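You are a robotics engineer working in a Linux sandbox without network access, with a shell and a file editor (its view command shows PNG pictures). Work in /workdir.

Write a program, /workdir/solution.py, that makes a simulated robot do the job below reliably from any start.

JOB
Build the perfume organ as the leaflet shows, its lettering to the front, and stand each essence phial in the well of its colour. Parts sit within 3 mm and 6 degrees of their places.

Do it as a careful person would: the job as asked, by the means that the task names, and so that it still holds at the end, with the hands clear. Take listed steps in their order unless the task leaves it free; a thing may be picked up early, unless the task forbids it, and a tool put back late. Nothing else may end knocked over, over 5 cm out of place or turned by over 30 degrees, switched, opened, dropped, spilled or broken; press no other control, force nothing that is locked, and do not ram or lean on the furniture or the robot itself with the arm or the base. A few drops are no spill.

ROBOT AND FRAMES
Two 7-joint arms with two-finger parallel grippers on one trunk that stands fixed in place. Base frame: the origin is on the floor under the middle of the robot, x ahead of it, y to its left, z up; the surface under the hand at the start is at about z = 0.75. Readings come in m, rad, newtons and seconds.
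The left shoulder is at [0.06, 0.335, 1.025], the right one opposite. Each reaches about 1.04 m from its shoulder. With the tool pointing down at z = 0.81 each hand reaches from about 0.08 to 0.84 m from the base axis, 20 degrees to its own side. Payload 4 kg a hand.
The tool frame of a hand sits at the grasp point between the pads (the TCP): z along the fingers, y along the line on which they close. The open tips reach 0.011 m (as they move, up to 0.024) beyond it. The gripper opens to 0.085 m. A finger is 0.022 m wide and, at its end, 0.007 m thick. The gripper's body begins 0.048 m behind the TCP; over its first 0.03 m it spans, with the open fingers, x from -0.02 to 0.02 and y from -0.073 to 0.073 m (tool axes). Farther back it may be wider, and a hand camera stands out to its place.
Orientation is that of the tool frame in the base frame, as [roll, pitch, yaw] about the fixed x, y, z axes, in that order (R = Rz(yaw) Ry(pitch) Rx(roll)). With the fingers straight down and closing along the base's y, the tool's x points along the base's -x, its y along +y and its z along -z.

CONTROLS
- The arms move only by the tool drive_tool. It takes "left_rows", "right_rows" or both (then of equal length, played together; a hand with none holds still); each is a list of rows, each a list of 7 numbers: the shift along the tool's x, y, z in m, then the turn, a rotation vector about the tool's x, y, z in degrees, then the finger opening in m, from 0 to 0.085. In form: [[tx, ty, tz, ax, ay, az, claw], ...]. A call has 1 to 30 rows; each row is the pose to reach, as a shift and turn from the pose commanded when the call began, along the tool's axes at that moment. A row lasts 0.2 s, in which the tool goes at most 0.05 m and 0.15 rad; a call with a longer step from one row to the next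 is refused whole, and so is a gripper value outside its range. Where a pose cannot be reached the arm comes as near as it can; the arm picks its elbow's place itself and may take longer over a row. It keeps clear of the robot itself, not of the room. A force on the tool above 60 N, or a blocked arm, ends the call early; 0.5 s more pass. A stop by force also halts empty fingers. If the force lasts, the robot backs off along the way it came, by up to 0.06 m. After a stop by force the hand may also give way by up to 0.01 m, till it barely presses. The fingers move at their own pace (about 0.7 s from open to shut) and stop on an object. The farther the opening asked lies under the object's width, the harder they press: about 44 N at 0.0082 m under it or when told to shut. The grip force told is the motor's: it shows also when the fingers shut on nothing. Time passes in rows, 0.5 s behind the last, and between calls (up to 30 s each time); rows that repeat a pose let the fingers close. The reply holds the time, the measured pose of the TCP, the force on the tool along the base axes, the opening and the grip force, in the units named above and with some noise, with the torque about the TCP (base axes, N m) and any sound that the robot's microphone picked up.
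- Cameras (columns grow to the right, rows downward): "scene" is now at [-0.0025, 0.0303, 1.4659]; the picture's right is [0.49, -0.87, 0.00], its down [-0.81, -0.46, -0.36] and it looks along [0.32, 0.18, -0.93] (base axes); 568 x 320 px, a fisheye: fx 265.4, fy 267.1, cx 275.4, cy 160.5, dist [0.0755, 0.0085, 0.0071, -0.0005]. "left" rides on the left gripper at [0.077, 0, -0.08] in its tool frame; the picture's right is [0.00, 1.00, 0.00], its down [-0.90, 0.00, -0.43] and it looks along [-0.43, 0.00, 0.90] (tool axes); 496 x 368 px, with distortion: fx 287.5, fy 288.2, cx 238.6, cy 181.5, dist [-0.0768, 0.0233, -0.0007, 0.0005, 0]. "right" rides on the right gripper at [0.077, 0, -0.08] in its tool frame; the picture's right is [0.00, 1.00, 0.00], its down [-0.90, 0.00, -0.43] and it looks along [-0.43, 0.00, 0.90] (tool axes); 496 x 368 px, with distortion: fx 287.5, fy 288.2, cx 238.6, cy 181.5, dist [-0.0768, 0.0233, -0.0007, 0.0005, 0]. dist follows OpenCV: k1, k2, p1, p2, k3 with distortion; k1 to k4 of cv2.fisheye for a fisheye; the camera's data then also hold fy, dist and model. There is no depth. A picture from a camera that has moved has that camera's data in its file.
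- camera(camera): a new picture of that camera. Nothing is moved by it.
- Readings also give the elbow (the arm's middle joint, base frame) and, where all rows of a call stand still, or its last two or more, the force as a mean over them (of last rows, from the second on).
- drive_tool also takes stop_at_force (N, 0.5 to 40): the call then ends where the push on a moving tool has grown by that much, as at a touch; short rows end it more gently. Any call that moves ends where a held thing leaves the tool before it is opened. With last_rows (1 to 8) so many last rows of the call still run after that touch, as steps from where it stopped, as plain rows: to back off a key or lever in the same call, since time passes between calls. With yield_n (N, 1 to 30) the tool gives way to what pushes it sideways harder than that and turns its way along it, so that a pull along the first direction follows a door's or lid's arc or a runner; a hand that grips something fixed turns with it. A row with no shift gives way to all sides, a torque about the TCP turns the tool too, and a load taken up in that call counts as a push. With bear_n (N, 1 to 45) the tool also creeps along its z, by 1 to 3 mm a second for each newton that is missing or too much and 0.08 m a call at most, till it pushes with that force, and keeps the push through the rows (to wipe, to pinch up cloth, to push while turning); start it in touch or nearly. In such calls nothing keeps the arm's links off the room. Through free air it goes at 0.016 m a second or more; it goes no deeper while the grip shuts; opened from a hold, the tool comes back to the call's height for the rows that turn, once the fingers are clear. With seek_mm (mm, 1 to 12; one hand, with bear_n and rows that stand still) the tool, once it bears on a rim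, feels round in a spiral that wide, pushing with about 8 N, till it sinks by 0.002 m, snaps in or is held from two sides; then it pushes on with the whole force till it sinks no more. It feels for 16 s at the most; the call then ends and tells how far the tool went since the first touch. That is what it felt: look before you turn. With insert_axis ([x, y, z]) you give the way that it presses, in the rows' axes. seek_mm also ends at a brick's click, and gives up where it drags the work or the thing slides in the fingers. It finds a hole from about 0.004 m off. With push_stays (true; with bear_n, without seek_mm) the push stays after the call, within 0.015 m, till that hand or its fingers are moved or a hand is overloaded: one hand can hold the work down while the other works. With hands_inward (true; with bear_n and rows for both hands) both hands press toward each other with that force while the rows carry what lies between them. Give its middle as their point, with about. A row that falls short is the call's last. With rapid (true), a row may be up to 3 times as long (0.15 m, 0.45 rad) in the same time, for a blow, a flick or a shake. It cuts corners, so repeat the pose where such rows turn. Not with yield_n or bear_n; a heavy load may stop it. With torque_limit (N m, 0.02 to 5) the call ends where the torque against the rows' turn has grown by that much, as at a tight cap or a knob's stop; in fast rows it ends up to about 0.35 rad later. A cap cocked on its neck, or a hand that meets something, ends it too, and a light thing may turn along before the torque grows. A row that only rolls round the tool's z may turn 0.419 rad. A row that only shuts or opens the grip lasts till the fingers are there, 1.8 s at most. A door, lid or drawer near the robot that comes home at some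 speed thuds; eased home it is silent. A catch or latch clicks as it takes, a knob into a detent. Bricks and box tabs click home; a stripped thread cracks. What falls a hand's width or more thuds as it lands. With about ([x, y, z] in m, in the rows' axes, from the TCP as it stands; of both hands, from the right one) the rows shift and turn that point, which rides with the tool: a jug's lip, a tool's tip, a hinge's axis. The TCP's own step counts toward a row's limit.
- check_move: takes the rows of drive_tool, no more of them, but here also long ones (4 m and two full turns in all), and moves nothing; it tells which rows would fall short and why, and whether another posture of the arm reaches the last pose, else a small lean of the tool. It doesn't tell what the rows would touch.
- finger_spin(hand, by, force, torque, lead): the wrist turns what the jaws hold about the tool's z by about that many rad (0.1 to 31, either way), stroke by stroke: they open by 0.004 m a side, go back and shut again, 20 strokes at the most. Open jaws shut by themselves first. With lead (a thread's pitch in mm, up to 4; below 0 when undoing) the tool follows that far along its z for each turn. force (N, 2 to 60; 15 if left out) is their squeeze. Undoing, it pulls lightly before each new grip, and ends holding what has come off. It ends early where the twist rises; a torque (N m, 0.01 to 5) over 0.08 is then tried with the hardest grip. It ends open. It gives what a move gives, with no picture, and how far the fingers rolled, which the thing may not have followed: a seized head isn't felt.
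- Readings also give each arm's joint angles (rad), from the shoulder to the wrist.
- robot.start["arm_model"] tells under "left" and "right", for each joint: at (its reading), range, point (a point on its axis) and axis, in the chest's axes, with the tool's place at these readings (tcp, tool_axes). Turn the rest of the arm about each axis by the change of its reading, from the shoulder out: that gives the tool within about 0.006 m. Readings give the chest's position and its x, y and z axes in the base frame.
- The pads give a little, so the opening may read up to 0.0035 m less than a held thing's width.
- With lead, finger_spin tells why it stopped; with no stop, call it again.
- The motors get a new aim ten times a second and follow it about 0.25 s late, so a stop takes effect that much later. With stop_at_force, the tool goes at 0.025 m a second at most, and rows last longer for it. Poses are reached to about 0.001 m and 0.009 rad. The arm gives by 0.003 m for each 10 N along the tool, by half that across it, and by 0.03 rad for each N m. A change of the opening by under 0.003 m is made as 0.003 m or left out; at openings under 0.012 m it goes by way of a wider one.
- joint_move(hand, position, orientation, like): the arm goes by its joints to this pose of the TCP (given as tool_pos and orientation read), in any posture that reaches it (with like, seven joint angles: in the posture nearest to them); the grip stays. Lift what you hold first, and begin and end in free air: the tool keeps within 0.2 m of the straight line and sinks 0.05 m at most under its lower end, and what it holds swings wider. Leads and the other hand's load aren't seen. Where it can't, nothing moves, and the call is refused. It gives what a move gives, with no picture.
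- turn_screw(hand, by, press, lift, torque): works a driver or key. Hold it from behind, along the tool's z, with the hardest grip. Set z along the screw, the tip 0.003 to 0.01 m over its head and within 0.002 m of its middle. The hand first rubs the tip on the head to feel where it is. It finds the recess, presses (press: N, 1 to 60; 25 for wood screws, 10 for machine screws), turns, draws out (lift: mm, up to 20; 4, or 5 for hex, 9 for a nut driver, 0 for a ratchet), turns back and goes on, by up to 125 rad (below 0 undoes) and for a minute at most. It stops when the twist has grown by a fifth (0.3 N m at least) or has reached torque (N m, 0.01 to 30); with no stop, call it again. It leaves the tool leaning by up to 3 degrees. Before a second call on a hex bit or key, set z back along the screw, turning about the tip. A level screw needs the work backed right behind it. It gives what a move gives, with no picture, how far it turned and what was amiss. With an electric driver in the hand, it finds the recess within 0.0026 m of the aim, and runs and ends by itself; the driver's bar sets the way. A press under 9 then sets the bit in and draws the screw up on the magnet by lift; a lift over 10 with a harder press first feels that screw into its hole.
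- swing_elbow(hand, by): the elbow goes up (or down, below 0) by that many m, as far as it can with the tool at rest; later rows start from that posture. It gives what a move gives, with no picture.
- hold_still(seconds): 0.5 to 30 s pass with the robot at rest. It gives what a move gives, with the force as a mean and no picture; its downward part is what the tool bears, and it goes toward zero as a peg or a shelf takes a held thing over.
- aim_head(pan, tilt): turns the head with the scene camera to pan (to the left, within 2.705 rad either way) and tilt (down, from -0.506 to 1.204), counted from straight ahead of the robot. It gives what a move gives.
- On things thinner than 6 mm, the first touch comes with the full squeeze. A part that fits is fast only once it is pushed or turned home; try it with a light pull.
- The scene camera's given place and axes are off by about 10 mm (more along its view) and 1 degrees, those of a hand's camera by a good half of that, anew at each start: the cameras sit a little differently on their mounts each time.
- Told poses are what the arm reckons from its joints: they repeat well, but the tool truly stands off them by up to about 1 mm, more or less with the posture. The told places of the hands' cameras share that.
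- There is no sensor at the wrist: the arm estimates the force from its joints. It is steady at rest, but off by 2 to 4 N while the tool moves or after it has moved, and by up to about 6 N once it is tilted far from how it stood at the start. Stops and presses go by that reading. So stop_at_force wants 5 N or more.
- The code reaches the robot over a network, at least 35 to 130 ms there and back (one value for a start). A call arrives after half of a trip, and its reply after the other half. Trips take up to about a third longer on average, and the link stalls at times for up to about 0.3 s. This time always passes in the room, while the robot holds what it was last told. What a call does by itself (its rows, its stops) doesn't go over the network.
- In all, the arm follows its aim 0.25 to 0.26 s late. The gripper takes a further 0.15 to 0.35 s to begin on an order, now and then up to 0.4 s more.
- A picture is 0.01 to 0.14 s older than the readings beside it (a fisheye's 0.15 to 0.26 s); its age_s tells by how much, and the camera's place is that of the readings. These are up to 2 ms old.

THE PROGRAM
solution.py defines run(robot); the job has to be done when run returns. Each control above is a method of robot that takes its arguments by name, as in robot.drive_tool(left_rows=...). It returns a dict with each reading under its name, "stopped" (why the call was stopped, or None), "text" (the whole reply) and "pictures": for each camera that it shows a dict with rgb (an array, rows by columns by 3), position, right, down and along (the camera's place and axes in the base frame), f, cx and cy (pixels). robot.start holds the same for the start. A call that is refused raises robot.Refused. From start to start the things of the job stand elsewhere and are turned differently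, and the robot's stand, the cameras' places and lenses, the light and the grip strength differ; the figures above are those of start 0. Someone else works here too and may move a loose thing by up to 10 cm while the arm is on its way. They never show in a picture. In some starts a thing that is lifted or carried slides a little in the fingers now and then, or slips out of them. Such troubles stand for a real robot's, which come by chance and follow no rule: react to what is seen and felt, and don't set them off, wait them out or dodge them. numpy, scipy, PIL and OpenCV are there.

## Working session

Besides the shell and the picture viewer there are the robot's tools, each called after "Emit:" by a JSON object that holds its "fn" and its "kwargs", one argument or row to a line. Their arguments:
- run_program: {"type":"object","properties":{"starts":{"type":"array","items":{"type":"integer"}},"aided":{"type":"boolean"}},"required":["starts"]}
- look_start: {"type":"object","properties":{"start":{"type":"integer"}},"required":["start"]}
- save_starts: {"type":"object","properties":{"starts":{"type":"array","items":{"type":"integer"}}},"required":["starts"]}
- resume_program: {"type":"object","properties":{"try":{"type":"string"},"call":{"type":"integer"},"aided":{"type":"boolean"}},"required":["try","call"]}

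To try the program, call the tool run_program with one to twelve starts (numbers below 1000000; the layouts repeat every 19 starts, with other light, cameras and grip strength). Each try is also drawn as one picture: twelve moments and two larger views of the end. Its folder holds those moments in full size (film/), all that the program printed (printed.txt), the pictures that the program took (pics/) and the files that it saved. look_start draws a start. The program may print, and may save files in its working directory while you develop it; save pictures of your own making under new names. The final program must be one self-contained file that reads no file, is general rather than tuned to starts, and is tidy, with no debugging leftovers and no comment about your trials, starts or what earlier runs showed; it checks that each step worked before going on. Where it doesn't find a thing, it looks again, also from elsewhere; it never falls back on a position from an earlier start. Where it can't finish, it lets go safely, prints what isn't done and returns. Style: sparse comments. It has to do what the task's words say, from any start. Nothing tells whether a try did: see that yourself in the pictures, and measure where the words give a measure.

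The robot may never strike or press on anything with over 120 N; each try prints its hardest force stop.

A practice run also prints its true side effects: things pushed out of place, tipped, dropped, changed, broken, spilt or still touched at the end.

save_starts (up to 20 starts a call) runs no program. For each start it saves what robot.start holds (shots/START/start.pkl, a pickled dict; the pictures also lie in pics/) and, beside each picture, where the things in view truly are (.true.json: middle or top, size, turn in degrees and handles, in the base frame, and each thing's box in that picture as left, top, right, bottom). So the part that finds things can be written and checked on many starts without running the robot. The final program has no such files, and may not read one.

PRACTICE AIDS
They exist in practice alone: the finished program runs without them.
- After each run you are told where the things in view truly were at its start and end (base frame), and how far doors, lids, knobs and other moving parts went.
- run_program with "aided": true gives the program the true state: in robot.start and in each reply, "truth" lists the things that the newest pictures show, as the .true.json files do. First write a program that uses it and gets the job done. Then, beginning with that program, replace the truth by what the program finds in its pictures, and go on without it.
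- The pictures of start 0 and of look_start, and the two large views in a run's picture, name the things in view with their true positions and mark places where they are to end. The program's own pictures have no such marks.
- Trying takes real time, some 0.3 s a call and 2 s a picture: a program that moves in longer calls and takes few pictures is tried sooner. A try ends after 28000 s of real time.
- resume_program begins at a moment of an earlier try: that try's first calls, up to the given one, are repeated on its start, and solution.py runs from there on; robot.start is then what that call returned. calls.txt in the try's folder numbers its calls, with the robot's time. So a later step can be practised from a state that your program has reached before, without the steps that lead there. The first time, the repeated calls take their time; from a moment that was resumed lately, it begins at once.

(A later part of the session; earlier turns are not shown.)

```bash
cd /workdir && cat src/e_scene.py src/f_joints.py src/g_arm.py
```

```text
# ---------------------------------------------------------------- what stands where

BASE, CHEEK, TIER, CREST = base_shape(), cheek_shape(), tier_shape(), crest_shape()
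PHIAL, POT, LEAFLET = phial_shape(), pot_shape(), leaflet_shape()
STANDING = (0.004, 0.004, 0.001, 0.004, 0.004, 0.03)
HALF_TURN = pose(R=turn(Z, 180))
MAT = 0.009                     # how far the mat under the base stands above the table


class Part(Thing):
    """A thing of the job: the hues of its marks, and its seat on another part."""

    def __init__(self, name, shape, hues=(), on=None, seat=(0, 0, 0)):
        super().__init__(shape, None, name)
        self.hues, self.on, self.seat = np.reshape(hues, (-1, 3)), on, pose(np.array(seat) * MM)
        self.placed = False

    @property
    def home(self):
        return self.on.T @ self.seat

    def mismatch(self, hues):
        """How far these hues are from the part's own; about 1 is usual."""
        costs = np.minimum((((hues - self.hues) / (0.13, 0.15, 0.3)) ** 2).mean(1), 12)
        return np.nanmean(costs) if np.isfinite(costs).any() else 3.0 * len(costs)


class Scene:
    def __init__(self):
        self.level = 0.759
        self.base, self.leaflet = Part('base', BASE), Part('leaflet', LEAFLET, [DARK_WOOD[0]])
        seats = [(0, CHANNEL_Y + (front + back) / 2, BOARD + top) for front, back, top in STEPS]
        cheeks = [Part(f'{side} cheek', CHEEK, [DARK_WOOD[0]], self.base, (x, CHANNEL_Y, BOARD))
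                  for side, x in (('left', -SPAN), ('right', SPAN))]
        tiers = [Part(name, TIER, [COLOURS[name]] + [COLOURS[well] - 0.6 * Z for well in wells], self.base, seat)
                 for (name, wells), seat in zip(ROWS.items(), seats)]
        crest = Part('crest', CREST, [PLATE, CREST_BACK], self.base, seats[3])
        phials = [Part(f'{well} phial', PHIAL, [COLOURS[well]], tier, (x, 0, WELL_FLOOR))
                  for tier in tiers[::-1] for x, well in zip(WELLS, ROWS[tier.name])]
        pot = Part('strip pot', POT, [AMBER[0]], self.base, (0, RING_Y, BOARD))
        self.parts = [*cheeks, *tiers, crest, *phials, pot]
        self.things = [self.base, self.leaflet, *self.parts]

    def known(self, *but):
        return [thing for thing in self.things if thing.T is not None and thing not in but]

    def missing(self):
        return [thing for thing in self.things if thing.T is None]

    def put(self, thing, T):
        """Gives a thing a new pose; what is seated on it goes along."""
        for part in self.parts:
            if part.on is thing and part.placed:
                self.put(part, T @ inverse(thing.T) @ part.T)
        thing.T = T

    def confirm(self, thing, views, spread=STANDING):
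        """The thing's pose by these pictures if they show it about where it was; else None."""
        others = self.known(thing)
        found = fit(thing.shape, thing.T, views, others, spread, reaches=(8, 5, 3, 2, 2))
        hues = colours(Thing(thing.shape, found.T), views, others)
        alike = np.isnan(hues).all() or thing.mismatch(hues) < 2.5
        dbg('  confirm', thing.name, [v.n for v in views], '%.2f %.2f' % (found.support, found.weakest), found.count, 'hue %.1f' % thing.mismatch(hues), change(thing.T, found.T) * 1000)  # DBG
        keep(views[-1], thing.name, [Thing(thing.shape, found.T)], others)  # DBG
        return found.T if alike and found.support > thing.shape.least and found.weakest > 0.25 else None

    def review(self, views, region=TABLE):
        """Brings all that these pictures show well up to date."""
        for thing in self.known(self.leaflet):
            points = apply(thing.T, thing.shape.inner)
            if sum(view.sees(points, self.known(thing)).mean() > 0.6 for view in views) > 1:
                T = self.confirm(thing, views)
                if T is None:
                    self.lose(thing)
                else:
                    self.put(thing, T)
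        self.search(views, region)

    def lose(self, thing):
        thing.T, thing.placed = None, False

    def search(self, views, region=TABLE):
        """Looks for all missing things: first as they should stand, then as they may lie."""
        for k in range(3):
            for shape in (BASE, LEAFLET, CHEEK, TIER, CREST, PHIAL, POT):
                wanted = [thing for thing in self.missing() if thing.shape is shape]
                if wanted and k < len(shape.rests):
                    self.name(wanted, self.candidates(shape, k, len(wanted), views, region), views)

    def candidates(self, shape, k, wanted, views, region):
        known = self.known()
        yaws = range(0, 360, 6 if shape.period == 0 else 2) if k else range(0, max(shape.period, 1), 2)
        poses = scan(shape, shifted(shape.rests[k], Z * (self.level - MAT / 2)), views, region, yaws)
        fits = []
        for T in itertools.islice((T for T in poses if not Thing(shape, T).clashes(known)), wanted + 6):
            tries = [fit(shape, shifted(T, Z * up), views, known, LOOSE) for up in (-MAT / 2, MAT / 2)]
            fits.append(max(tries, key=lambda f: f.support))
        chosen = []
        for found in sorted(fits, key=lambda f: (0.4 - f.support) * f.count):
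            thing = Thing(shape, found.T)
            if found.support > shape.least and found.count > 30 and not thing.clashes(known + chosen):
                chosen.append(thing)
        return chosen

    def name(self, wanted, chosen, views):
        """Tells by the colours which candidate is which part, and which way round."""
        costs, poses = np.zeros((len(wanted), len(chosen))), {}
        for j, thing in enumerate(chosen):
            others = self.known() + chosen[:j] + chosen[j + 1:]
            ways = [thing.T, thing.T @ HALF_TURN][:1 + (thing.shape.period == 180)]
            hues = [colours(Thing(thing.shape, T), views, others) for T in ways]
            for i, part in enumerate(wanted):
                cost = [part.mismatch(seen) for seen in hues]
                costs[i, j], poses[i, j] = min(cost), ways[np.argmin(cost)]
                if len(cost) > 1 and np.ptp(cost) < 0.8:
                    costs[i, j] = np.inf
        for i, j in zip(*linear_sum_assignment(np.minimum(costs, 2.5) + 0.1 * np.arange(len(chosen)))):
            self.cost = getattr(self, 'cost', {}); self.cost[wanted[i].name] = costs[i, j]  # DBG
            if costs[i, j] < 2.5:
                wanted[i].T = poses[i, j]


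class Room:
    """The known things as obstacles."""

    def __init__(self, scene, *but):
        self.cloud = np.vstack([np.zeros((0, 3))] + [apply(thing.T, thing.shape.skin) for thing in scene.known(*but)])
        self.floor = scene.level + max([0] + [apply(thing.shape.rests[0], thing.shape.corners)[:, 2].max()
                                              for thing in scene.missing()])

    def gap(self, shape, T):
        return shape.distance(apply(inverse(T), self.cloud))

    def leeway(self, shape, T):
        """The gap, also to the table and to whatever may stand on it unseen."""
        return min(apply(T, shape.corners)[:, 2].min() - self.floor, self.gap(shape, T))

# ---------------------------------------------------------------- the arms

DOWN = np.diag([-1.0, 1.0, -1.0])
OPEN = 0.085
HOVER = 0.07                    # how far above a grip the hand stops to look


def aimed(heading, tilt=0.0):
    """Tool axes for a hand whose camera faces this heading; tilt tips the fingers that way."""
    return turn(Z, heading) @ turn(Y, -tilt) @ DOWN


def watching(point, distance, R):
    """The tool pose with axes R whose camera has the point in the middle of its picture."""
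    return pose(point - R @ apply(MOUNT, distance * Z), R)


def between(A, B, lap=0, step=0.04, angle=0.12):
    """Poses from A to B, going lap further times round the vertical."""
    D = B[:3, :3] @ A[:3, :3].T
    twist = np.degrees(np.arctan2(D[1, 0] - D[0, 1], D[0, 0] + D[1, 1])) + 360 * lap
    swing = rotvec(A[:3, :3].T @ turn(Z, -twist) @ B[:3, :3])
    way = B[:3, 3] - A[:3, 3]
    count = max(1, int(np.ceil(max(norm(way) / step, (abs(np.radians(twist)) + norm(swing)) / angle))))
    return [pose(A[:3, 3] + s * way, turn(Z, s * twist) @ A[:3, :3] @ Rotation.from_rotvec(s * swing).as_matrix())
            for s in np.arange(1, count + 1) / count]


class Joints:
    """The arm's chain, to foresee which ways of the tool it can follow."""

    def __init__(self, model, chest, sign):
        self.sign = sign
        self.zero, self.range = np.array(model['at']), np.array(model['range'])
        self.points = apply(chest, model['point'])
        self.axes = unit(np.array(model['axis']) @ chest[:3, :3].T)
        self.tool = chest @ pose(model['tcp'], Rotation.from_matrix(np.transpose(model['tool_axes'])).as_matrix())

    def chain(self, q):
        turns = Rotation.from_rotvec(self.axes * (q - self.zero)[:, None]).as_matrix()
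        T, axes, points = np.eye(4), [], []
        for R, axis, point in zip(turns, self.axes, self.points):
            axes.append(T[:3, :3] @ axis)
            points.append(apply(T, point))
            T = T @ pose(point - R @ point, R)
        return T @ self.tool, np.array(axes), np.array(points)

    def forward(self, q):
        T, axes, points = self.chain(q)
        return T, np.vstack([np.cross(axes, T[:3, 3] - points).T, axes.T])

    def swivel(self, q):
        """By how many degrees the elbow leans outward from its highest place."""
        _, shoulder, _, elbow, _, wrist, _ = self.chain(q)[2]
        side = unit(np.cross(Z, wrist - shoulder))
        up = unit(np.cross(wrist - shoulder, side))
        return np.degrees(np.arctan2(self.sign * side @ (elbow - shoulder), up @ (elbow - shoulder)))

    def posture(self, T, swivel):
        """Joint angles for pose T with the elbow leaning so, or None."""
        x, y, _ = T[:3, 3] - 0.3 * T[:3, 2] - self.points[1]
        q = np.array([-self.sign * np.arctan2(y, x) - 0.5, 0.6, -0.8, 1.4, 0.4, 1.4, 0.0])
        start = self.forward(q)[0]
        for target in between(start, T, step=0.08, angle=0.3) + [T] * 5:
            F, J = self.forward(q)
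            lean = self.swivel(q)
            slope = [(self.swivel(q + 1e-4 * e) - lean) / 1e-4 for e in np.eye(7)[:4]] + [0] * 3
            error = np.r_[change(F, target), np.clip(swivel - lean, -10, 10)]
            J = np.vstack([J, slope])
            q = q + J.T @ np.linalg.solve(J @ J.T + 1e-4 * np.eye(7), error)
        q = np.radians(wrap(np.degrees(q)))
        return q if norm(error[:6]) < 0.002 and self.room(q) > 0.06 else None

    def room(self, q):
        return min((q - self.range[:, 0]).min(), (self.range[:, 1] - q).min())

    def follow(self, q, poses):
        """The last joint angles on this way, and the least room that the joints keep to their ends."""
        q, room = np.array(q), np.inf
        for target in poses:
            for _ in range(3):
                T, J = self.forward(q)
                error = change(T, target)
                q = q + J.T @ np.linalg.solve(J @ J.T + 1e-4 * np.eye(6), error)
            room = min(room, self.room(q))
            if norm(error[:3]) > 0.002 or room < 0:
                return q, -1.0
        return q, room



class Trouble(Exception):
    """A step did not go as planned."""


class Arm:
    def __init__(self, robot, side):
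        self.robot, self.side, self.sign = robot, side, 1 if side == 'left' else -1
        start = robot.start
        chest = pose(start['chest position'], np.transpose(start['chest axes']))
        self.joints = Joints(start['arm_model'][side], chest, self.sign)
        self.eye = Eye()
        self.slant = np.zeros(6)        # how the camera's told pose differs from the tool's readings
        self.note(start)
        self.aim, self.doubt, self.claw = self.told, 0.3, OPEN     # the pose last commanded, as far as known
        self.held, self.grip, self.looks = None, None, 0           # grip: the held part in the tool's frame

    def note(self, reply):
        def read(name):
            return np.array(reply[f'{self.side}_{name}'])
        self.told = pose(read('tool_pos'), Rotation.from_euler('xyz', read('orientation')).as_matrix())
        self.T = moved(self.told, self.slant)
        self.q, self.force, self.width = read('joint angles'), read('contact_force'), float(read('width'))

    def play(self, poses, claw=None, **options):
        """Drives through the poses; returns why the arm stopped early, if it did."""
        self.claw = self.claw if claw is None else float(np.clip(claw, 0, OPEN))
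        for first in range(0, len(poses), 24):
            part = [moved(T, -self.slant) for T in poses[first:first + 24]]
            rows = [[*d[:3], *np.degrees(d[3:]), self.claw] for d in (offset(self.aim, T) for T in part)]
            reply = self.robot.drive_tool(**{f'{self.side}_rows': np.array(rows).tolist()}, **options)
            self.note(reply)
            miss = offset(part[-1], self.told)
            if reply['stopped'] or norm(miss[:3]) > 0.006 or norm(miss[3:]) > 0.04:
                self.aim, self.doubt = self.told, 3.0
                return reply['stopped'] or 'fell short'
            share = self.doubt / (self.doubt + 1) * (norm(self.force) < 6)
            self.aim, self.doubt = nudged(part[-1], share * miss), (1 - share) * self.doubt + 0.003
        return None

    def drive(self, poses, **options):
        stopped = self.play(poses, **options)
        if stopped:
            raise Trouble(f'the {self.side} arm stopped: {stopped}')

    def strain(self, T):
        """How awkward the tool pose is for this arm."""
        wrist = T[:3, 3] - 0.3 * T[:3, 2] - self.joints.points[1]
        stretch, heading = norm(wrist), wrap(yaw_of(T) + 180 - 140 * self.sign)
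        if stretch > 0.725 or norm(wrist[:2]) < 0.14 or T[2, 2] > -0.4:
            return np.inf
        return max(stretch - 0.62, 0) * 20 + (heading / 170) ** 4 + (T[2, 2] + 1) * 3

    @property
    def goal(self):
        return moved(self.aim, self.slant)

    def line(self, T, claw=None, step=0.04, **options):
        return self.play(between(self.goal, T, step=step), claw, **options)

    def settle(self, T, within=0.25 * MM):
        """Goes to T and trims off what the arm misses it by."""
        for _ in range(4):
            self.line(moved(self.goal, change(self.T, T)) if norm(change(self.T, T)[:3]) < 2 * MM else T)
            miss = change(self.T, T)
            if norm(miss[:2]) < within and abs(miss[5]) < 0.003:
                break

    def rise(self, by):
        self.drive(between(self.goal, shifted(self.goal, by * Z), step=0.012))

    def fingers(self, claw):
        self.play([self.goal], claw)

    def unwind(self, T):
        """Goes to T by the joints, into an easy posture; for free air only."""
        q = self.joints.posture(T, 30)
        if q is None:
            return
        T = moved(T, -self.slant)
        try:
            self.note(self.robot.joint_move(hand=self.side, position=T[:3, 3].tolist(), like=q.tolist(),
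                                            orientation=Rotation.from_matrix(T[:3, :3]).as_euler('xyz').tolist()))
        except self.robot.Refused:
            return
        self.aim, self.doubt = self.told, 1.0

    def look(self):
        view = View(self.robot.camera(camera=self.side)['pictures'][self.side], self.eye, self.width)
        self.looks += 1
        seen(self, view)  # DBG
        self.slant += change(self.T, view.tool) / min(self.looks, 5)
        self.T = view.tool
        return view

    def follow(self, q, corners):
        """A way through the corner poses that the joints can follow, with their last angles."""
        way = []
        for A, B in zip(corners, corners[1:]):
            for lap in (0, 1, -1) if norm(rotvec(inverse(A) @ B)) > 0.1 else (0,):
                part = between(A, B, lap)
                end, room = self.joints.follow(q, part)
                if room > 0.06:
                    break
            else:
                return None, q
            way, q = way + part, end
        return way, q
```

```bash
cd /workdir && cat src/h_grips.py src/i_moves.py src/j_job.py dev/dbg.py dev/load.py dev/rv.py dev/crop.py dev/t_plan.py
```

```text
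# ---------------------------------------------------------------- grips

# T: the tool in the part's frame
Grip = collections.namedtuple('Grip', 'T width opening cost')
PAD = 0.008                     # from a finger's tip to the middle of its pad


def grips(point, width, headings, tilts, cost=0.0):
    """Grips with the pads at this point of a part (mm), roomy and narrow."""
    width *= MM
    return [Grip(pose(np.array(point) * MM - (tip_reach(width) - PAD) * R[:, 2], R), width, width + play,
                 cost + extra + (tilt / 25) ** 2 + 0.3 * (tilt < 0))
            for heading in headings for tilt in tilts for R in [aimed(heading, tilt)]
            for play, extra in ((0.014, 0), (0.007, 1.5))]


SLIGHT = (0, 15, -15, 30, -30, 42)
GRIPS = {
    CHEEK: grips((0, 28, 70), 10, [90], (12, 20, 30, 40, 50)) + grips((0, 0, 38), 10, [90], SLIGHT, 1.5)
    + grips((0, 71, 142), 10, [90, -90], SLIGHT, 4),
    TIER: [grip for z, cost in ((12, 0), (15, 1), (18.5, 2.5)) for grip in grips((0, 0, z), 44, [0, 180], SLIGHT, cost)],
    CREST: grips((-20, 0, 30), 10, [0], SLIGHT) + grips((20, 0, 30), 10, [180], SLIGHT),
    PHIAL: grips((0, 0, 51), 20, [0], SLIGHT + (55,)),
    POT: grips((0, 0, 21), 24, [0], SLIGHT + (55,)),
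}
SPINS = [pose(R=turn(Z, angle)) for angle in range(0, 360, 30)]

# pick, place: poses of the part, which for a round one include how it is spun
Plan = collections.namedtuple('Plan', 'arm grip pick place cost')


def bottom(thing, T):
    return (thing.shape.skin @ T[2, :3]).min() + T[2, 3]


class Planner:
    """Chooses the arm and the grip that take a part from one pose to another with most room."""

    def __init__(self, scene, part):
        self.part, self.room = part, Room(scene, part)

    def crowding(self, at, grip):
        """How tight it is for the open hand to come down on the part at this pose."""
        T, hand = at @ grip.T, hand_shape(grip.opening)
        under = bottom(self.part, at)
        if apply(T, hand_shape(grip.width).corners)[:, 2].min() < under + 2 * MM:
            return np.inf
        least = FAR
        for up in (0, 0.012, 0.035, HOVER):
            least = min(least, self.room.gap(hand, shifted(T, up * Z)),
                        2 * hand.distance(apply(inverse(shifted(T, up * Z)) @ at, self.part.shape.skin)))
            if least < 1.5 * MM:
                return np.inf
        return 0.008 / least

    def best(self, arm, at, grip):
        """The cost and the spin of the part that are best for this grip."""
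        spins = [at @ spin for spin in SPINS] if self.part.shape.period == 0 else [at]
        best = np.inf, None
        for strain, T in sorted(((arm.strain(shifted(T @ grip.T, HOVER * Z)), T) for T in spins), key=lambda pair: pair[0]):
            if strain < best[0] and abs((T @ grip.T)[2, 1]) < 0.25:
                cost = strain + self.crowding(T, grip)
                if cost < best[0] and arm.joints.posture(T @ grip.T, 30) is not None:
                    best = cost, T
        return best

    def plans(self, arms, start, end):
        found = []
        for grip in sorted(GRIPS[self.part.shape], key=lambda grip: grip.cost):
            for arm in arms:
                if grip.cost + 1.5 > min((plan.cost for plan in found), default=np.inf):
                    break
                first, pick = self.best(arm, start, grip)
                second, place = self.best(arm, end, grip) if pick is not None else (0, None)
                if place is not None:
                    found.append(Plan(arm, grip, pick, place, grip.cost + first + second))
        return sorted(found, key=lambda plan: plan.cost)

# ---------------------------------------------------------------- getting about and looking

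SURVEY = [(0.36, -0.36), (0.52, -0.40), (0.60, -0.24), (0.40, -0.16), (0.34, 0.0), (0.54, 0.0)]
MIDDLE = 0.1                    # the y about which the left arm mirrors the survey
WOOD_SPOTS = np.array([(x, y, BOARD) for x in range(-90, 91, 10) for y in range(-60, 101, 10)]) * MM


class Workshop:
    def __init__(self, robot):
        self.robot, self.scene = robot, Scene()
        self.arms = [Arm(robot, 'right'), Arm(robot, 'left')]

    def route(self, arm, end):
        """The lowest clear way up, across and down to this tool pose, or None."""
        room, start = Room(self.scene, arm.held), arm.goal
        bodies = [(hand_shape(max(arm.claw, arm.width)), np.eye(4))] + [(part.shape, arm.grip) for part in [arm.held] if part]

        def clear(T):
            return all(room.leeway(shape, T @ at) > 0.018 for shape, at in bodies)

        lowest = max(start[2, 3], end[2, 3])
        for top in np.arange(lowest, max(lowest, 1.15) + MM, 0.02):
            first, last = (shifted(T, Z * (top - T[2, 3])) for T in (start, end))
            if clear(first) and clear(last):
                way, _ = arm.follow(arm.q, [start, first, first, last, last, end])
                if way is None:
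                    return None
                if all(clear(T) for T in way if T[2, 3] > top - 1e-6):
                    return way
        return None

    def travel(self, arm, end):
        """Takes the hand to this pose; returns whether there was a way."""
        for other in self.arms:
            if other is not arm:
                self.park(other)
        if not 0 < arm.joints.swivel(arm.q) < 65:
            self.refresh(arm)
        way = self.route(arm, end)
        if way is None and self.refresh(arm):
            way = self.route(arm, end)
        if way is not None:
            arm.drive(way)
        return way is not None

    def refresh(self, arm):
        """Brings the arm into an easy posture, high above the table."""
        x, y = np.clip(arm.goal[:2, 3] * [1, arm.sign], (0.38, 0.05), (0.48, 0.45))
        high = pose([x, y * arm.sign, 1.12], aimed(wrap(yaw_of(arm.goal) + 180)))
        if arm.held:
            high = pose(high[:3, 3], arm.goal[:3, :3])
        way = self.route(arm, high)
        if way is not None:
            arm.drive(way)
            arm.unwind(high)
        return way is not None

    def park(self, arm):
        spot = pose([0.42, 0.56 * arm.sign, 1.12], aimed(180))
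        if norm(arm.T[:3, 3] - spot[:3, 3]) > 0.03:
            way = self.route(arm, spot) or (self.refresh(arm) and self.route(arm, spot))
            if not way:
                raise Trouble(f'the {arm.side} arm finds no way aside')
            arm.drive(way)

    def inspect(self, arm, point, distance, headings):
        """Pictures of a point from several sides."""
        views, room = [], Room(self.scene, arm.held)
        for heading in headings:
            for tilt, farther in itertools.product((0, -20, 20, 35), (0, 0.03, 0.07)):
                T = watching(point, distance + farther, aimed(heading * arm.sign, tilt))
                if arm.strain(T) < 4 and room.leeway(hand_shape(OPEN), T) > 0.025 and self.travel(arm, T):
                    views.append(arm.look())
                    break
        return views

    def sweep(self, arm, shift=0.0):
        """Pictures of this arm's side of the table, from straight above."""
        views, R = [], aimed(90 * arm.sign, -25)
        for x, y in SURVEY:
            eye = np.array([x + shift, MIDDLE - y if arm.sign > 0 else y, 1.2])
            if self.travel(arm, pose(eye - R @ MOUNT[:3, 3], R)):
                views.append(arm.look())
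        return views

    def base_in(self, view, near=None):
        """The base's pose by one picture alone, or None."""
        region, yaws = (TABLE, range(0, 360, 2)) if near is None else (around(near, 0.04), yaw_of(near) + np.arange(-4, 5, 2))
        poses = scan(BASE, pose(self.scene.level * Z), [view], region, yaws)[:4]
        found = max((fit(BASE, T, [view], [], LOOSE) for T in poses), key=lambda f: (f.support - 0.5) * f.count, default=None)
        return found.T if found and found.support > 0.8 and found.count > 120 else None

    def survey(self):
        """Finds everything, and calibrates both hand cameras on the base."""
        scene, base, views, sightings = self.scene, self.scene.base, [], {}
        for arm in self.arms:
            own = self.sweep(arm)
            for shift in (0.08, -0.08, None):
                near = next((T for T in map(self.base_in, own[::-1]) if T is not None), None)
                if near is not None:
                    break
                if shift is None:
                    raise Trouble('the base is not found')
                own += self.sweep(arm, shift)
            own += self.inspect(arm, near[:3, 3] + 0.02 * Z, 0.4, (20, 110, 190, 260))
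            sightings[arm] = {view: inverse(view.T) @ T for view in own for T in [self.base_in(view, near)] if T is not None}
            base.T = level(near)
            calibrate(arm.eye, base, sightings[arm])
            woods = [view.colour(apply(base.T, WOOD_SPOTS)) for view in own]
            arm.eye.gain = BASE_RGB / np.median([wood for wood in woods if wood is not None], 0)
            views += own
        scene.level = base.T[2, 3]
        scene.search(views)
        for arm in self.arms[::-1]:
            for view in self.inspect(arm, base.T[:3, 3] + 0.02 * Z, 0.21, (260, 190, 110, 20)):
                sightings[arm][view] = inverse(view.T) @ base.T
            calibrate(arm.eye, base, sightings[arm])
            dbg('cal', arm.side, len(sightings[arm]), offset(np.eye(4), arm.eye.fix) * 1000, base.T[:3, 3] * 1000, yaw_of(base.T))  # DBG
        scene.level = base.T[2, 3]


def around(T, reach):
    x, y = T[:2, 3]
    return x - reach, x + reach, y - reach, y + reach

# ---------------------------------------------------------------- the job

# how far a part sinks into its seat
DEPTH = {CHEEK: 9 * MM, TIER: 12 * MM, CREST: 12 * MM, PHIAL: 12 * MM, POT: 8 * MM}
# how far above its grip the finger tips are still clear of a part
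BRINK = {CHEEK: 0.04, TIER: 0.022, CREST: 0.032, PHIAL: 0.023, POT: 0.055}
IN_HAND = (0.003, 0.001, 0.002, 0.004, 0.03, 0.004)


class Job(Workshop):
    def relocate(self, point):
        """Looks round a point anew, and then farther afield for whatever is still missing."""
        scene = self.scene
        arm = self.arms[int(point[1] > MIDDLE / 2)]
        spot = np.r_[point[:2], scene.level]
        scene.review(self.inspect(arm, spot, 0.3, (20, 110, 200, 90)), around(pose(spot), 0.2))
        for shift in (0, 0.08):
            if any(thing is not scene.leaflet for thing in scene.missing()):
                dbg(' sweep for', [t.name for t in scene.missing()])  # DBG
                scene.review([view for arm in self.arms for view in self.sweep(arm, shift)])

    def sight(self, arm, part):
        T = self.scene.confirm(part, [arm.look()])
        if T is None:
            point = part.middle
            arm.rise(HOVER)
            self.scene.lose(part)
            raise Trouble(f'the {part.name} is not where it was', point)
        part.T = T

    def pick(self, part, plan):
        arm, grip = plan.arm, plan.grip
        part.T = plan.pick
        if not self.travel(arm, shifted(part.T @ grip.T, HOVER * Z)):
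            raise Trouble(f'no way to the {part.name}')
        arm.fingers(grip.opening)
        self.sight(arm, part)
        arm.drive(between(arm.goal, shifted(part.T @ grip.T, BRINK[part.shape] * Z), step=0.015))
        self.sight(arm, part)
        arm.line(shifted(part.T @ grip.T, BRINK[part.shape] * Z))
        if arm.line(part.T @ grip.T, step=0.003, stop_at_force=7):
            arm.rise(HOVER)
            raise Trouble(f'the fingers meet something at the {part.name}', part.middle)
        self.sight(arm, part)
        arm.fingers(0)
        dbg(' grip %.1f' % (arm.width * 1000), arm.force)  # DBG
        if abs(arm.width - grip.width + 0.001) > 0.003:
            arm.fingers(grip.opening)
            arm.rise(HOVER)
            raise Trouble(f'the {part.name} is not in the fingers', part.middle)
        arm.held, arm.grip = part, inverse(arm.T) @ part.T
        arm.drive(between(arm.goal, shifted(arm.goal, 0.03 * Z), step=0.008))

    def place(self, part, plan):
        arm, scene = plan.arm, self.scene
        spin, depth = pose(R=(inverse(part.home) @ plan.place)[:3, :3]), DEPTH[part.shape]

        def tool(up):
            return shifted(part.home @ spin @ inverse(arm.grip), up * Z)

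        if not self.travel(arm, tool(depth + 0.03)):
            raise Trouble(f'no way for the {part.name}')
        for attempt in range(4):
            view = arm.look()
            found = fit(part.shape, view.tool @ arm.grip, [view], [], IN_HAND, view.tool, (8, 5, 3, 2, 2))
            dbg(' hand', view.n, '%.2f %.2f' % (found.support, found.weakest), found.count, offset(view.tool @ arm.grip @ plan.grip.T, found.T @ plan.grip.T) * 1000)  # DBG
            part.T, arm.grip = found.T, inverse(view.tool) @ found.T
            found = fit(part.on.shape, part.on.T, [view], scene.known(part.on), STANDING)
            dbg(' seat', '%.2f' % found.support, found.count, change(part.on.T, found.T) * 1000)  # DBG
            scene.put(part.on, found.T)
            keep(view, part.name + ' place', [part, part.on], scene.known())  # DBG
            arm.settle(tool(depth + 0.003))
            miss = offset(tool(depth + 0.003) @ arm.grip, arm.T @ arm.grip)
            stop = arm.play(between(arm.goal, shifted(arm.goal, -(depth + 0.006) * Z), step=MM), stop_at_force=6)
            miss2 = offset(tool(0) @ arm.grip, arm.T @ arm.grip)  # DBG
            height = (arm.T @ arm.grip)[2, 3] - part.home[2, 3]
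            dbg(' BLOCKED' if height > 0.003 else ' in', 'miss', miss * 1000, 'end', miss2 * 1000, arm.force, stop and stop[:18])  # DBG
            if height < 0.003:
                break
            if attempt:
                reply = self.robot.drive_tool(**{f'{arm.side}_rows': [[0] * 7] * 3}, bear_n=8, seek_mm=3, insert_axis=(-arm.T[2, :3]).tolist())
                arm.note(reply)
                arm.aim, arm.doubt = arm.told, 3.0
                dbg(' SEEK', offset(tool(0) @ arm.grip, arm.T @ arm.grip) * 1000, arm.force, reply['stopped'])  # DBG
                if (arm.T @ arm.grip)[2, 3] - part.home[2, 3] < 0.003:
                    break
            arm.rise(0.025)
        arm.fingers(plan.grip.opening)
        part.T, part.placed, arm.held = part.home, True, None
        arm.rise(HOVER)
        scene.confirm(part, [arm.look()])

    def build(self):
        for part in self.scene.parts:
            for _ in range(4):
                try:
                    if part.T is None:
                        self.relocate(self.scene.base.middle)
                        continue
                    plans = Planner(self.scene, part).plans(self.arms, part.T, part.home)
                    if not plans:
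                        raise Trouble(f'no grip for the {part.name}', part.middle)
                    plan = plans[0]
                    dbg(part.name, plan.arm.side, '%.1f' % plan.cost, 'call', calls())  # DBG
                    self.pick(part, plan)
                    self.place(part, plan)
                    break
                except Trouble as trouble:
                    dbg('TROUBLE', calls(), trouble.args)  # DBG
                    print(trouble.args[0])
                    if any(arm.held for arm in self.arms):
                        for arm in self.arms:  # DBG
                            if arm.held: keep(arm.look(), 'trouble', [], []); dbg(arm.width, arm.T[:3, 3] * 1000, self.robot.last['text'])  # DBG
                        raise
                    if trouble.args[1:]:
                        self.relocate(trouble.args[1])
            else:
                raise Trouble(f'the {part.name} is not in its place')


def run(robot):
    job = Job(robot)
    try:
        job.survey()
        job.build()
    except Trouble as trouble:
        print('Not done:', trouble)

# ---- development only
import pickle, time, traceback
np.set_printoptions(precision=1,suppress=True,linewidth=200)
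_L=[]; _V=[]; _K=[]; _N=[0,0]; _R=[None]
def dbg(*a): _L.append(' '.join(str(x) for x in a))
def calls(): return _N[0]
def seen(arm,view):
    view.n=len(_V); p=dict(_R[0]); p['rgb']=cv2.imencode('.png',p['rgb'])[1]
    _V.append(dict(side=arm.side,pic=p,width=arm.width,fix=arm.eye.fix,gain=arm.eye.gain,call=_N[0],told=arm.told,q=arm.q,world={t.name:t.T for t in _J[0].scene.things},held=arm.held and arm.held.name,grip=arm.grip))
def keep(view,label,things,others):
    nm={BASE:'BASE',CHEEK:'CHEEK',TIER:'TIER',CREST:'CREST',PHIAL:'PHIAL',POT:'POT',LEAFLET:'LEAFLET'}
    _K.append((view.n,label,[(nm[t.shape],t.T) for t in things]))
class _Spy:
    def __init__(s,r): s.r=r; s.start=r.start; s.Refused=r.Refused; s.truth={}
    def __getattr__(s,n):
        def f(**k):
            rep=getattr(s.r,n)(**k); _N[0]+=1
            if n=='camera': _R[0]=rep['pictures'][k['camera']]
            if 'sound' in rep['text'].lower() or 'thud' in rep['text'].lower(): dbg('  SOUND',_N[0],[l for l in rep['text'].split('\n') if 'sound' in l.lower() or 'thud' in l.lower()])
            s.last=rep; _N[1]=rep.get('time_s',_N[1])
            return rep
        return f
_J=[None]; _init=Job.__init__
def _i(self,robot): _J[0]=self; _init(self,robot)
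Job.__init__=_i
_run=run
def run(robot):
    t0=time.time()
    try: _run(_Spy(robot))
    except Exception: dbg(traceback.format_exc()); print(traceback.format_exc()[-600:])
    print('calls',_N[0],'sim',_N[1],'pics',len(_V),'real %.0f'%(time.time()-t0))
    open('log.txt','w').write('\n'.join(_L)+'\n'); pickle.dump(dict(views=_V,keep=_K),open('views.pkl','wb'))
import sys,glob,pickle,time,os; sys.path.insert(0,'/workdir/dev')
exec("".join(open(f).read() for f in sorted(glob.glob("/workdir/src/*.py"))))
dbg=lambda *a:None; seen=keep=lambda *a:None
from mont import mont
np.set_printoptions(precision=2,suppress=True,linewidth=170)
STARTS=sorted(int(f.split('/s')[-1][:-4]) for f in glob.glob('/workdir/data/s*.pkl'))
def load(k,cal=False):
    d=pickle.load(open(f'/workdir/data/s{k}.pkl','rb')); eyes={'left':Eye(),'right':Eye()}; V=[]
    if cal:
        for s,f in pickle.load(open(f'/workdir/data/c{k}.pkl','rb'))['fix'].items(): eyes[s].fix=f
    for e in d['log']:
        p=dict(e['pic']); p['rgb']=cv2.imdecode(p['rgb'],1); v=View(p,eyes[e['side']],e['width']); v.tag,v.side,v.e,v.n=e["tag"],e["side"],e,len(V); V.append(v)
    return V,eyes,d['truth']
def bgr(v): return np.uint8(v.rgb[:,:,::-1]).copy()
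def overlay(view,things,s=2,im=None):
    im=cv2.resize(bgr(view),None,fx=s,fy=s,interpolation=cv2.INTER_CUBIC) if im is None else im
    for thing in things:
        if thing.T is None: continue
        m=Matches(view,thing,[t for t in things if t is not thing],2)
        if not len(m.points): continue
        uv=view.project(apply(thing.T,m.points)); e=m.linearise(thing.T)[0]
        for a,w,r in zip(uv,m.weight,e): cv2.circle(im,tuple(int(x) for x in (a+.5)*s*16-8),14,(0,255,0) if w>.5 and abs(r)<.9 else (0,0,255),-1,cv2.LINE_AA,4)
    return im
WOOD_=np.array([118,88,72.])
def loadn(k):
    V,eyes,tr=load(k,True); c=pickle.load(open(f'/workdir/data/c{k}.pkl','rb'))
    P=np.array([[x,y,14] for x in range(-90,91,10) for y in range(-60,101,10)])*MM
    for s in ('right','left'):
        cs=np.array([c_ for c_ in (v.colour(apply(c['base'][s],P)) for v in V if v.side==s) if c_ is not None]); eyes[s].gain=WOOD_/np.median(cs,0)
    return V,eyes,tr,c
def world(k):
    S=Scene(); w=pickle.load(open(f'/workdir/data/w{k}.pkl','rb'))
    for p in S.things: p.T=w[p.name]
    return S
# usage: rv.py run_dir out n n n ...  : overlays of the logged views
exec(open('/workdir/dev/load.py').read())
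def views(d):
    D=pickle.load(open(d+'/views.pkl','rb')); V=[]
    for e in D['views']:
        p=dict(e['pic']); p['rgb']=cv2.imdecode(p['rgb'],1); eye=Eye(); eye.fix,eye.gain=e['fix'],e['gain']; v=View(p,eye,e['width']); v.e=e; v.n=len(V); v.side=e['side']; v.keep=[]; v.label=''; V.append(v)
    for n,l,th in D['keep']: V[n].keep=[Thing(globals()[s],T) for s,T in th]; V[n].label=l
    return V
def scene_of(v):
    S=Scene()
    for t in S.things: t.T=v.e['world'][t.name]
    return S
if __name__=='__main__':
    V=views(sys.argv[1]); s=float(sys.argv[2]); ns=[int(a) for a in sys.argv[3:]]
    mont([overlay(V[n],V[n].keep,s) for n in ns],'/workdir/v/a.png',max(1,min(len(ns),int(4/s))),labels=['%d %s'%(n%len(V),V[n].label) for n in ns])
# crop.py run scale size n... : crops round the kept thing, plain and overlaid
exec(open('/workdir/dev/rv.py').read().split("if __name__")[0])
V=views(sys.argv[1]); s=float(sys.argv[2]); w=int(sys.argv[3]); A=[];B=[]
for n in map(int,sys.argv[4:]):
    v=V[n]; uv=v.project(v.keep[0].middle); c=tuple(float(x) for x in (uv+.5)*s)
    A.append(cv2.getRectSubPix(overlay(v,[],s),(int(w*s),)*2,c)); B.append(cv2.getRectSubPix(overlay(v,v.keep,s),(int(w*s),)*2,c))
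mont(A+B,'/workdir/v/a.png',len(A))
exec(open('dev/load.py').read())
class R_: pass
for k in [int(a) for a in sys.argv[1:]] or STARTS:
    S=world(k); rb=R_(); rb.start=pickle.load(open(f'shots/{k%19}/start.pkl','rb')); arms=[Arm(rb,'right'),Arm(rb,'left')]; o=[]; t0=time.time()
    for p in S.parts:
        if p.T is None: o.append(p.name+':?'); p.T=p.home; p.placed=True; continue
        P=Planner(S,p).plans(arms,p.T,p.home)
        if P:
            b=P[0]; T=b.pick@b.grip.T; tilt=np.degrees(np.arcsin(-b.grip.T[2,0]))
            o.append('%s%s%d/%.0f%s'%(p.name[:2],b.arm.side[0].upper(),round(tilt),b.cost,'n' if b.grip.opening-b.grip.width<.01 else ''))
        else: o.append(p.name.upper()+':NONE')
        p.T=p.home; p.placed=True
    print(k,'%.0fs'%(time.time()-t0),*o,flush=True)
```

```bash
cd /workdir && ls runs runs/012* | head -70; cat dev/t_unwrap.py dev/mont.py; cat runs/*19*/log.txt 2>/dev/null | tail -15
```

```text
runs:
002_start0
003_start1
004_start0
005_start0
007_start19
007_start22
008_start19
008_start22
008_start30
009_start39
009_start40
009_start42
009_start44
009_start46
009_start47
009_start48
009_start50
009_start51
009_start52
009_start54
009_start56
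010_start4
011_start30
012_start19
012_start30

runs/012_start19:
calls.txt
film
film.png
log.txt
pics
printed.txt
solution.py
views.pkl

runs/012_start30:
calls.txt
film
film.png
log.txt
pics
printed.txt
solution.py
views.pkl
exec(open('/workdir/dev/rv.py').read().split("if __name__")[0])
V=views('runs/012_start30'); ims=[]
zs=np.arange(64,-6,-.1)
for v in V:
    if v.label.endswith('phial') and v.keep and len(ims)<12 and v.keep[0].T[2,3]<.765 and v.tool[2,3]<.835:
        T=fit(PHIAL,pose([*v.keep[0].T[:2,3],.7592]),V[v.n-2:v.n+1],[],[.004,.004,1e-5,1e-5,1e-5,1e-5]).T; print((T[:3,3]-v.keep[0].T[:3,3])*1000,end=" "); e=apply(inverse(T),v.T[:3,3]); a0=np.arctan2(e[1],e[0]); a=a0+np.radians(np.linspace(-75,75,120))
        r=np.where(zs>41,10,np.where(zs>36,12.5-(zs-36)*.5,12.5))
        P=np.stack([r[:,None]*np.cos(a),r[:,None]*np.sin(a),zs[:,None]+0*a],-1)*MM
        im=np.uint8(v.sample(v.project(apply(T,P)))[:,:,::-1]).copy()
        for z in range(0,61,5): cv2.line(im,(0,int((64-z)*10)),(12,int((64-z)*10)),(0,255,255)); cv2.putText(im,str(z),(13,int((64-z)*10)+4),0,.4,(0,255,255))
        ims.append(im)
        p=im[:,45:75].astype(float).mean(1); g=norm(np.gradient(p,axis=0)); g=cv2.GaussianBlur(g[:,None],(0,0),3)[:,0]
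        pk=[i for i in range(1,len(g)-1) if g[i]>=g[i-1] and g[i]>g[i+1] and g[i]>1.0]; print(v.label,zs[pk].round(1))
mont(ims,'v/a.png',12)
import cv2,pickle,numpy as np,sys,glob
def mont(ims,out,cols=3,s=1.0,labels=None):
    ims=[cv2.resize(np.ascontiguousarray(i),None,fx=s,fy=s,interpolation=cv2.INTER_CUBIC) if s!=1 else np.ascontiguousarray(i).copy() for i in ims]
    H=max(i.shape[0] for i in ims); W=max(i.shape[1] for i in ims)
    ims=[cv2.copyMakeBorder(i,0,H-i.shape[0],0,W-i.shape[1],cv2.BORDER_CONSTANT) for i in ims]
    if labels:
        for i,l in zip(ims,labels): cv2.putText(i,str(l),(4,16),0,0.55,(0,255,255),2)
    while len(ims)%cols: ims.append(np.zeros_like(ims[0]))
    cv2.imwrite(out,np.vstack([np.hstack(ims[i:i+cols]) for i in range(0,len(ims),cols)]))
if __name__=='__main__':
    out,cols,s=sys.argv[1],int(sys.argv[2]),float(sys.argv[3]); fs=sys.argv[4:]
    ims=[pickle.load(open(f,'rb'))['rgb'][:,:,::-1] if f.endswith('pkl') else cv2.imread(f) for f in fs]
    mont(ims,out,cols,s,[f.split('/')[-1][:-4] for f in fs])
  confirm pink tier [44] 1.00 1.00 173 hue 0.2 [-0.2  0.   0.1 -1.1 -0.1 -0.4]
  confirm pink tier [45] 0.99 0.99 128 hue 0.2 [-0.  -0.3 -0.3 -0.5 -0.   0.5]
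 grip 44.0 [-1.6  0.3 -1.6]
 hand 46 1.00 1.00 111 [-0.3 -0.8 -0.1  0.2 -0.5  0.3]
 seat 1.00 59 [ 0.4  0.1  0.3  0.2  0.7 -0.7]
 in miss [-0.5 -0.6 -0.7  4.2 -0.2 -0.9] end [-0.1  0.3 -1.7  3.  -3.2 -0.9] [-0.2  0.9  1.4] None
  confirm pink tier [47] 1.00 1.00 217 hue 0.1 [ 0.2  0.1 -1.6 -3.  -0.1  2.9]
cream tier right 3.6 call 146
TROUBLE 149 ('no way to the cream tier',)
cream tier right 3.6 call 149
TROUBLE 151 ('no way to the cream tier',)
cream tier right 3.6 call 151
TROUBLE 153 ('no way to the cream tier',)
cream tier right 3.6 call 153
TROUBLE 155 ('no way to the cream tier',)
```

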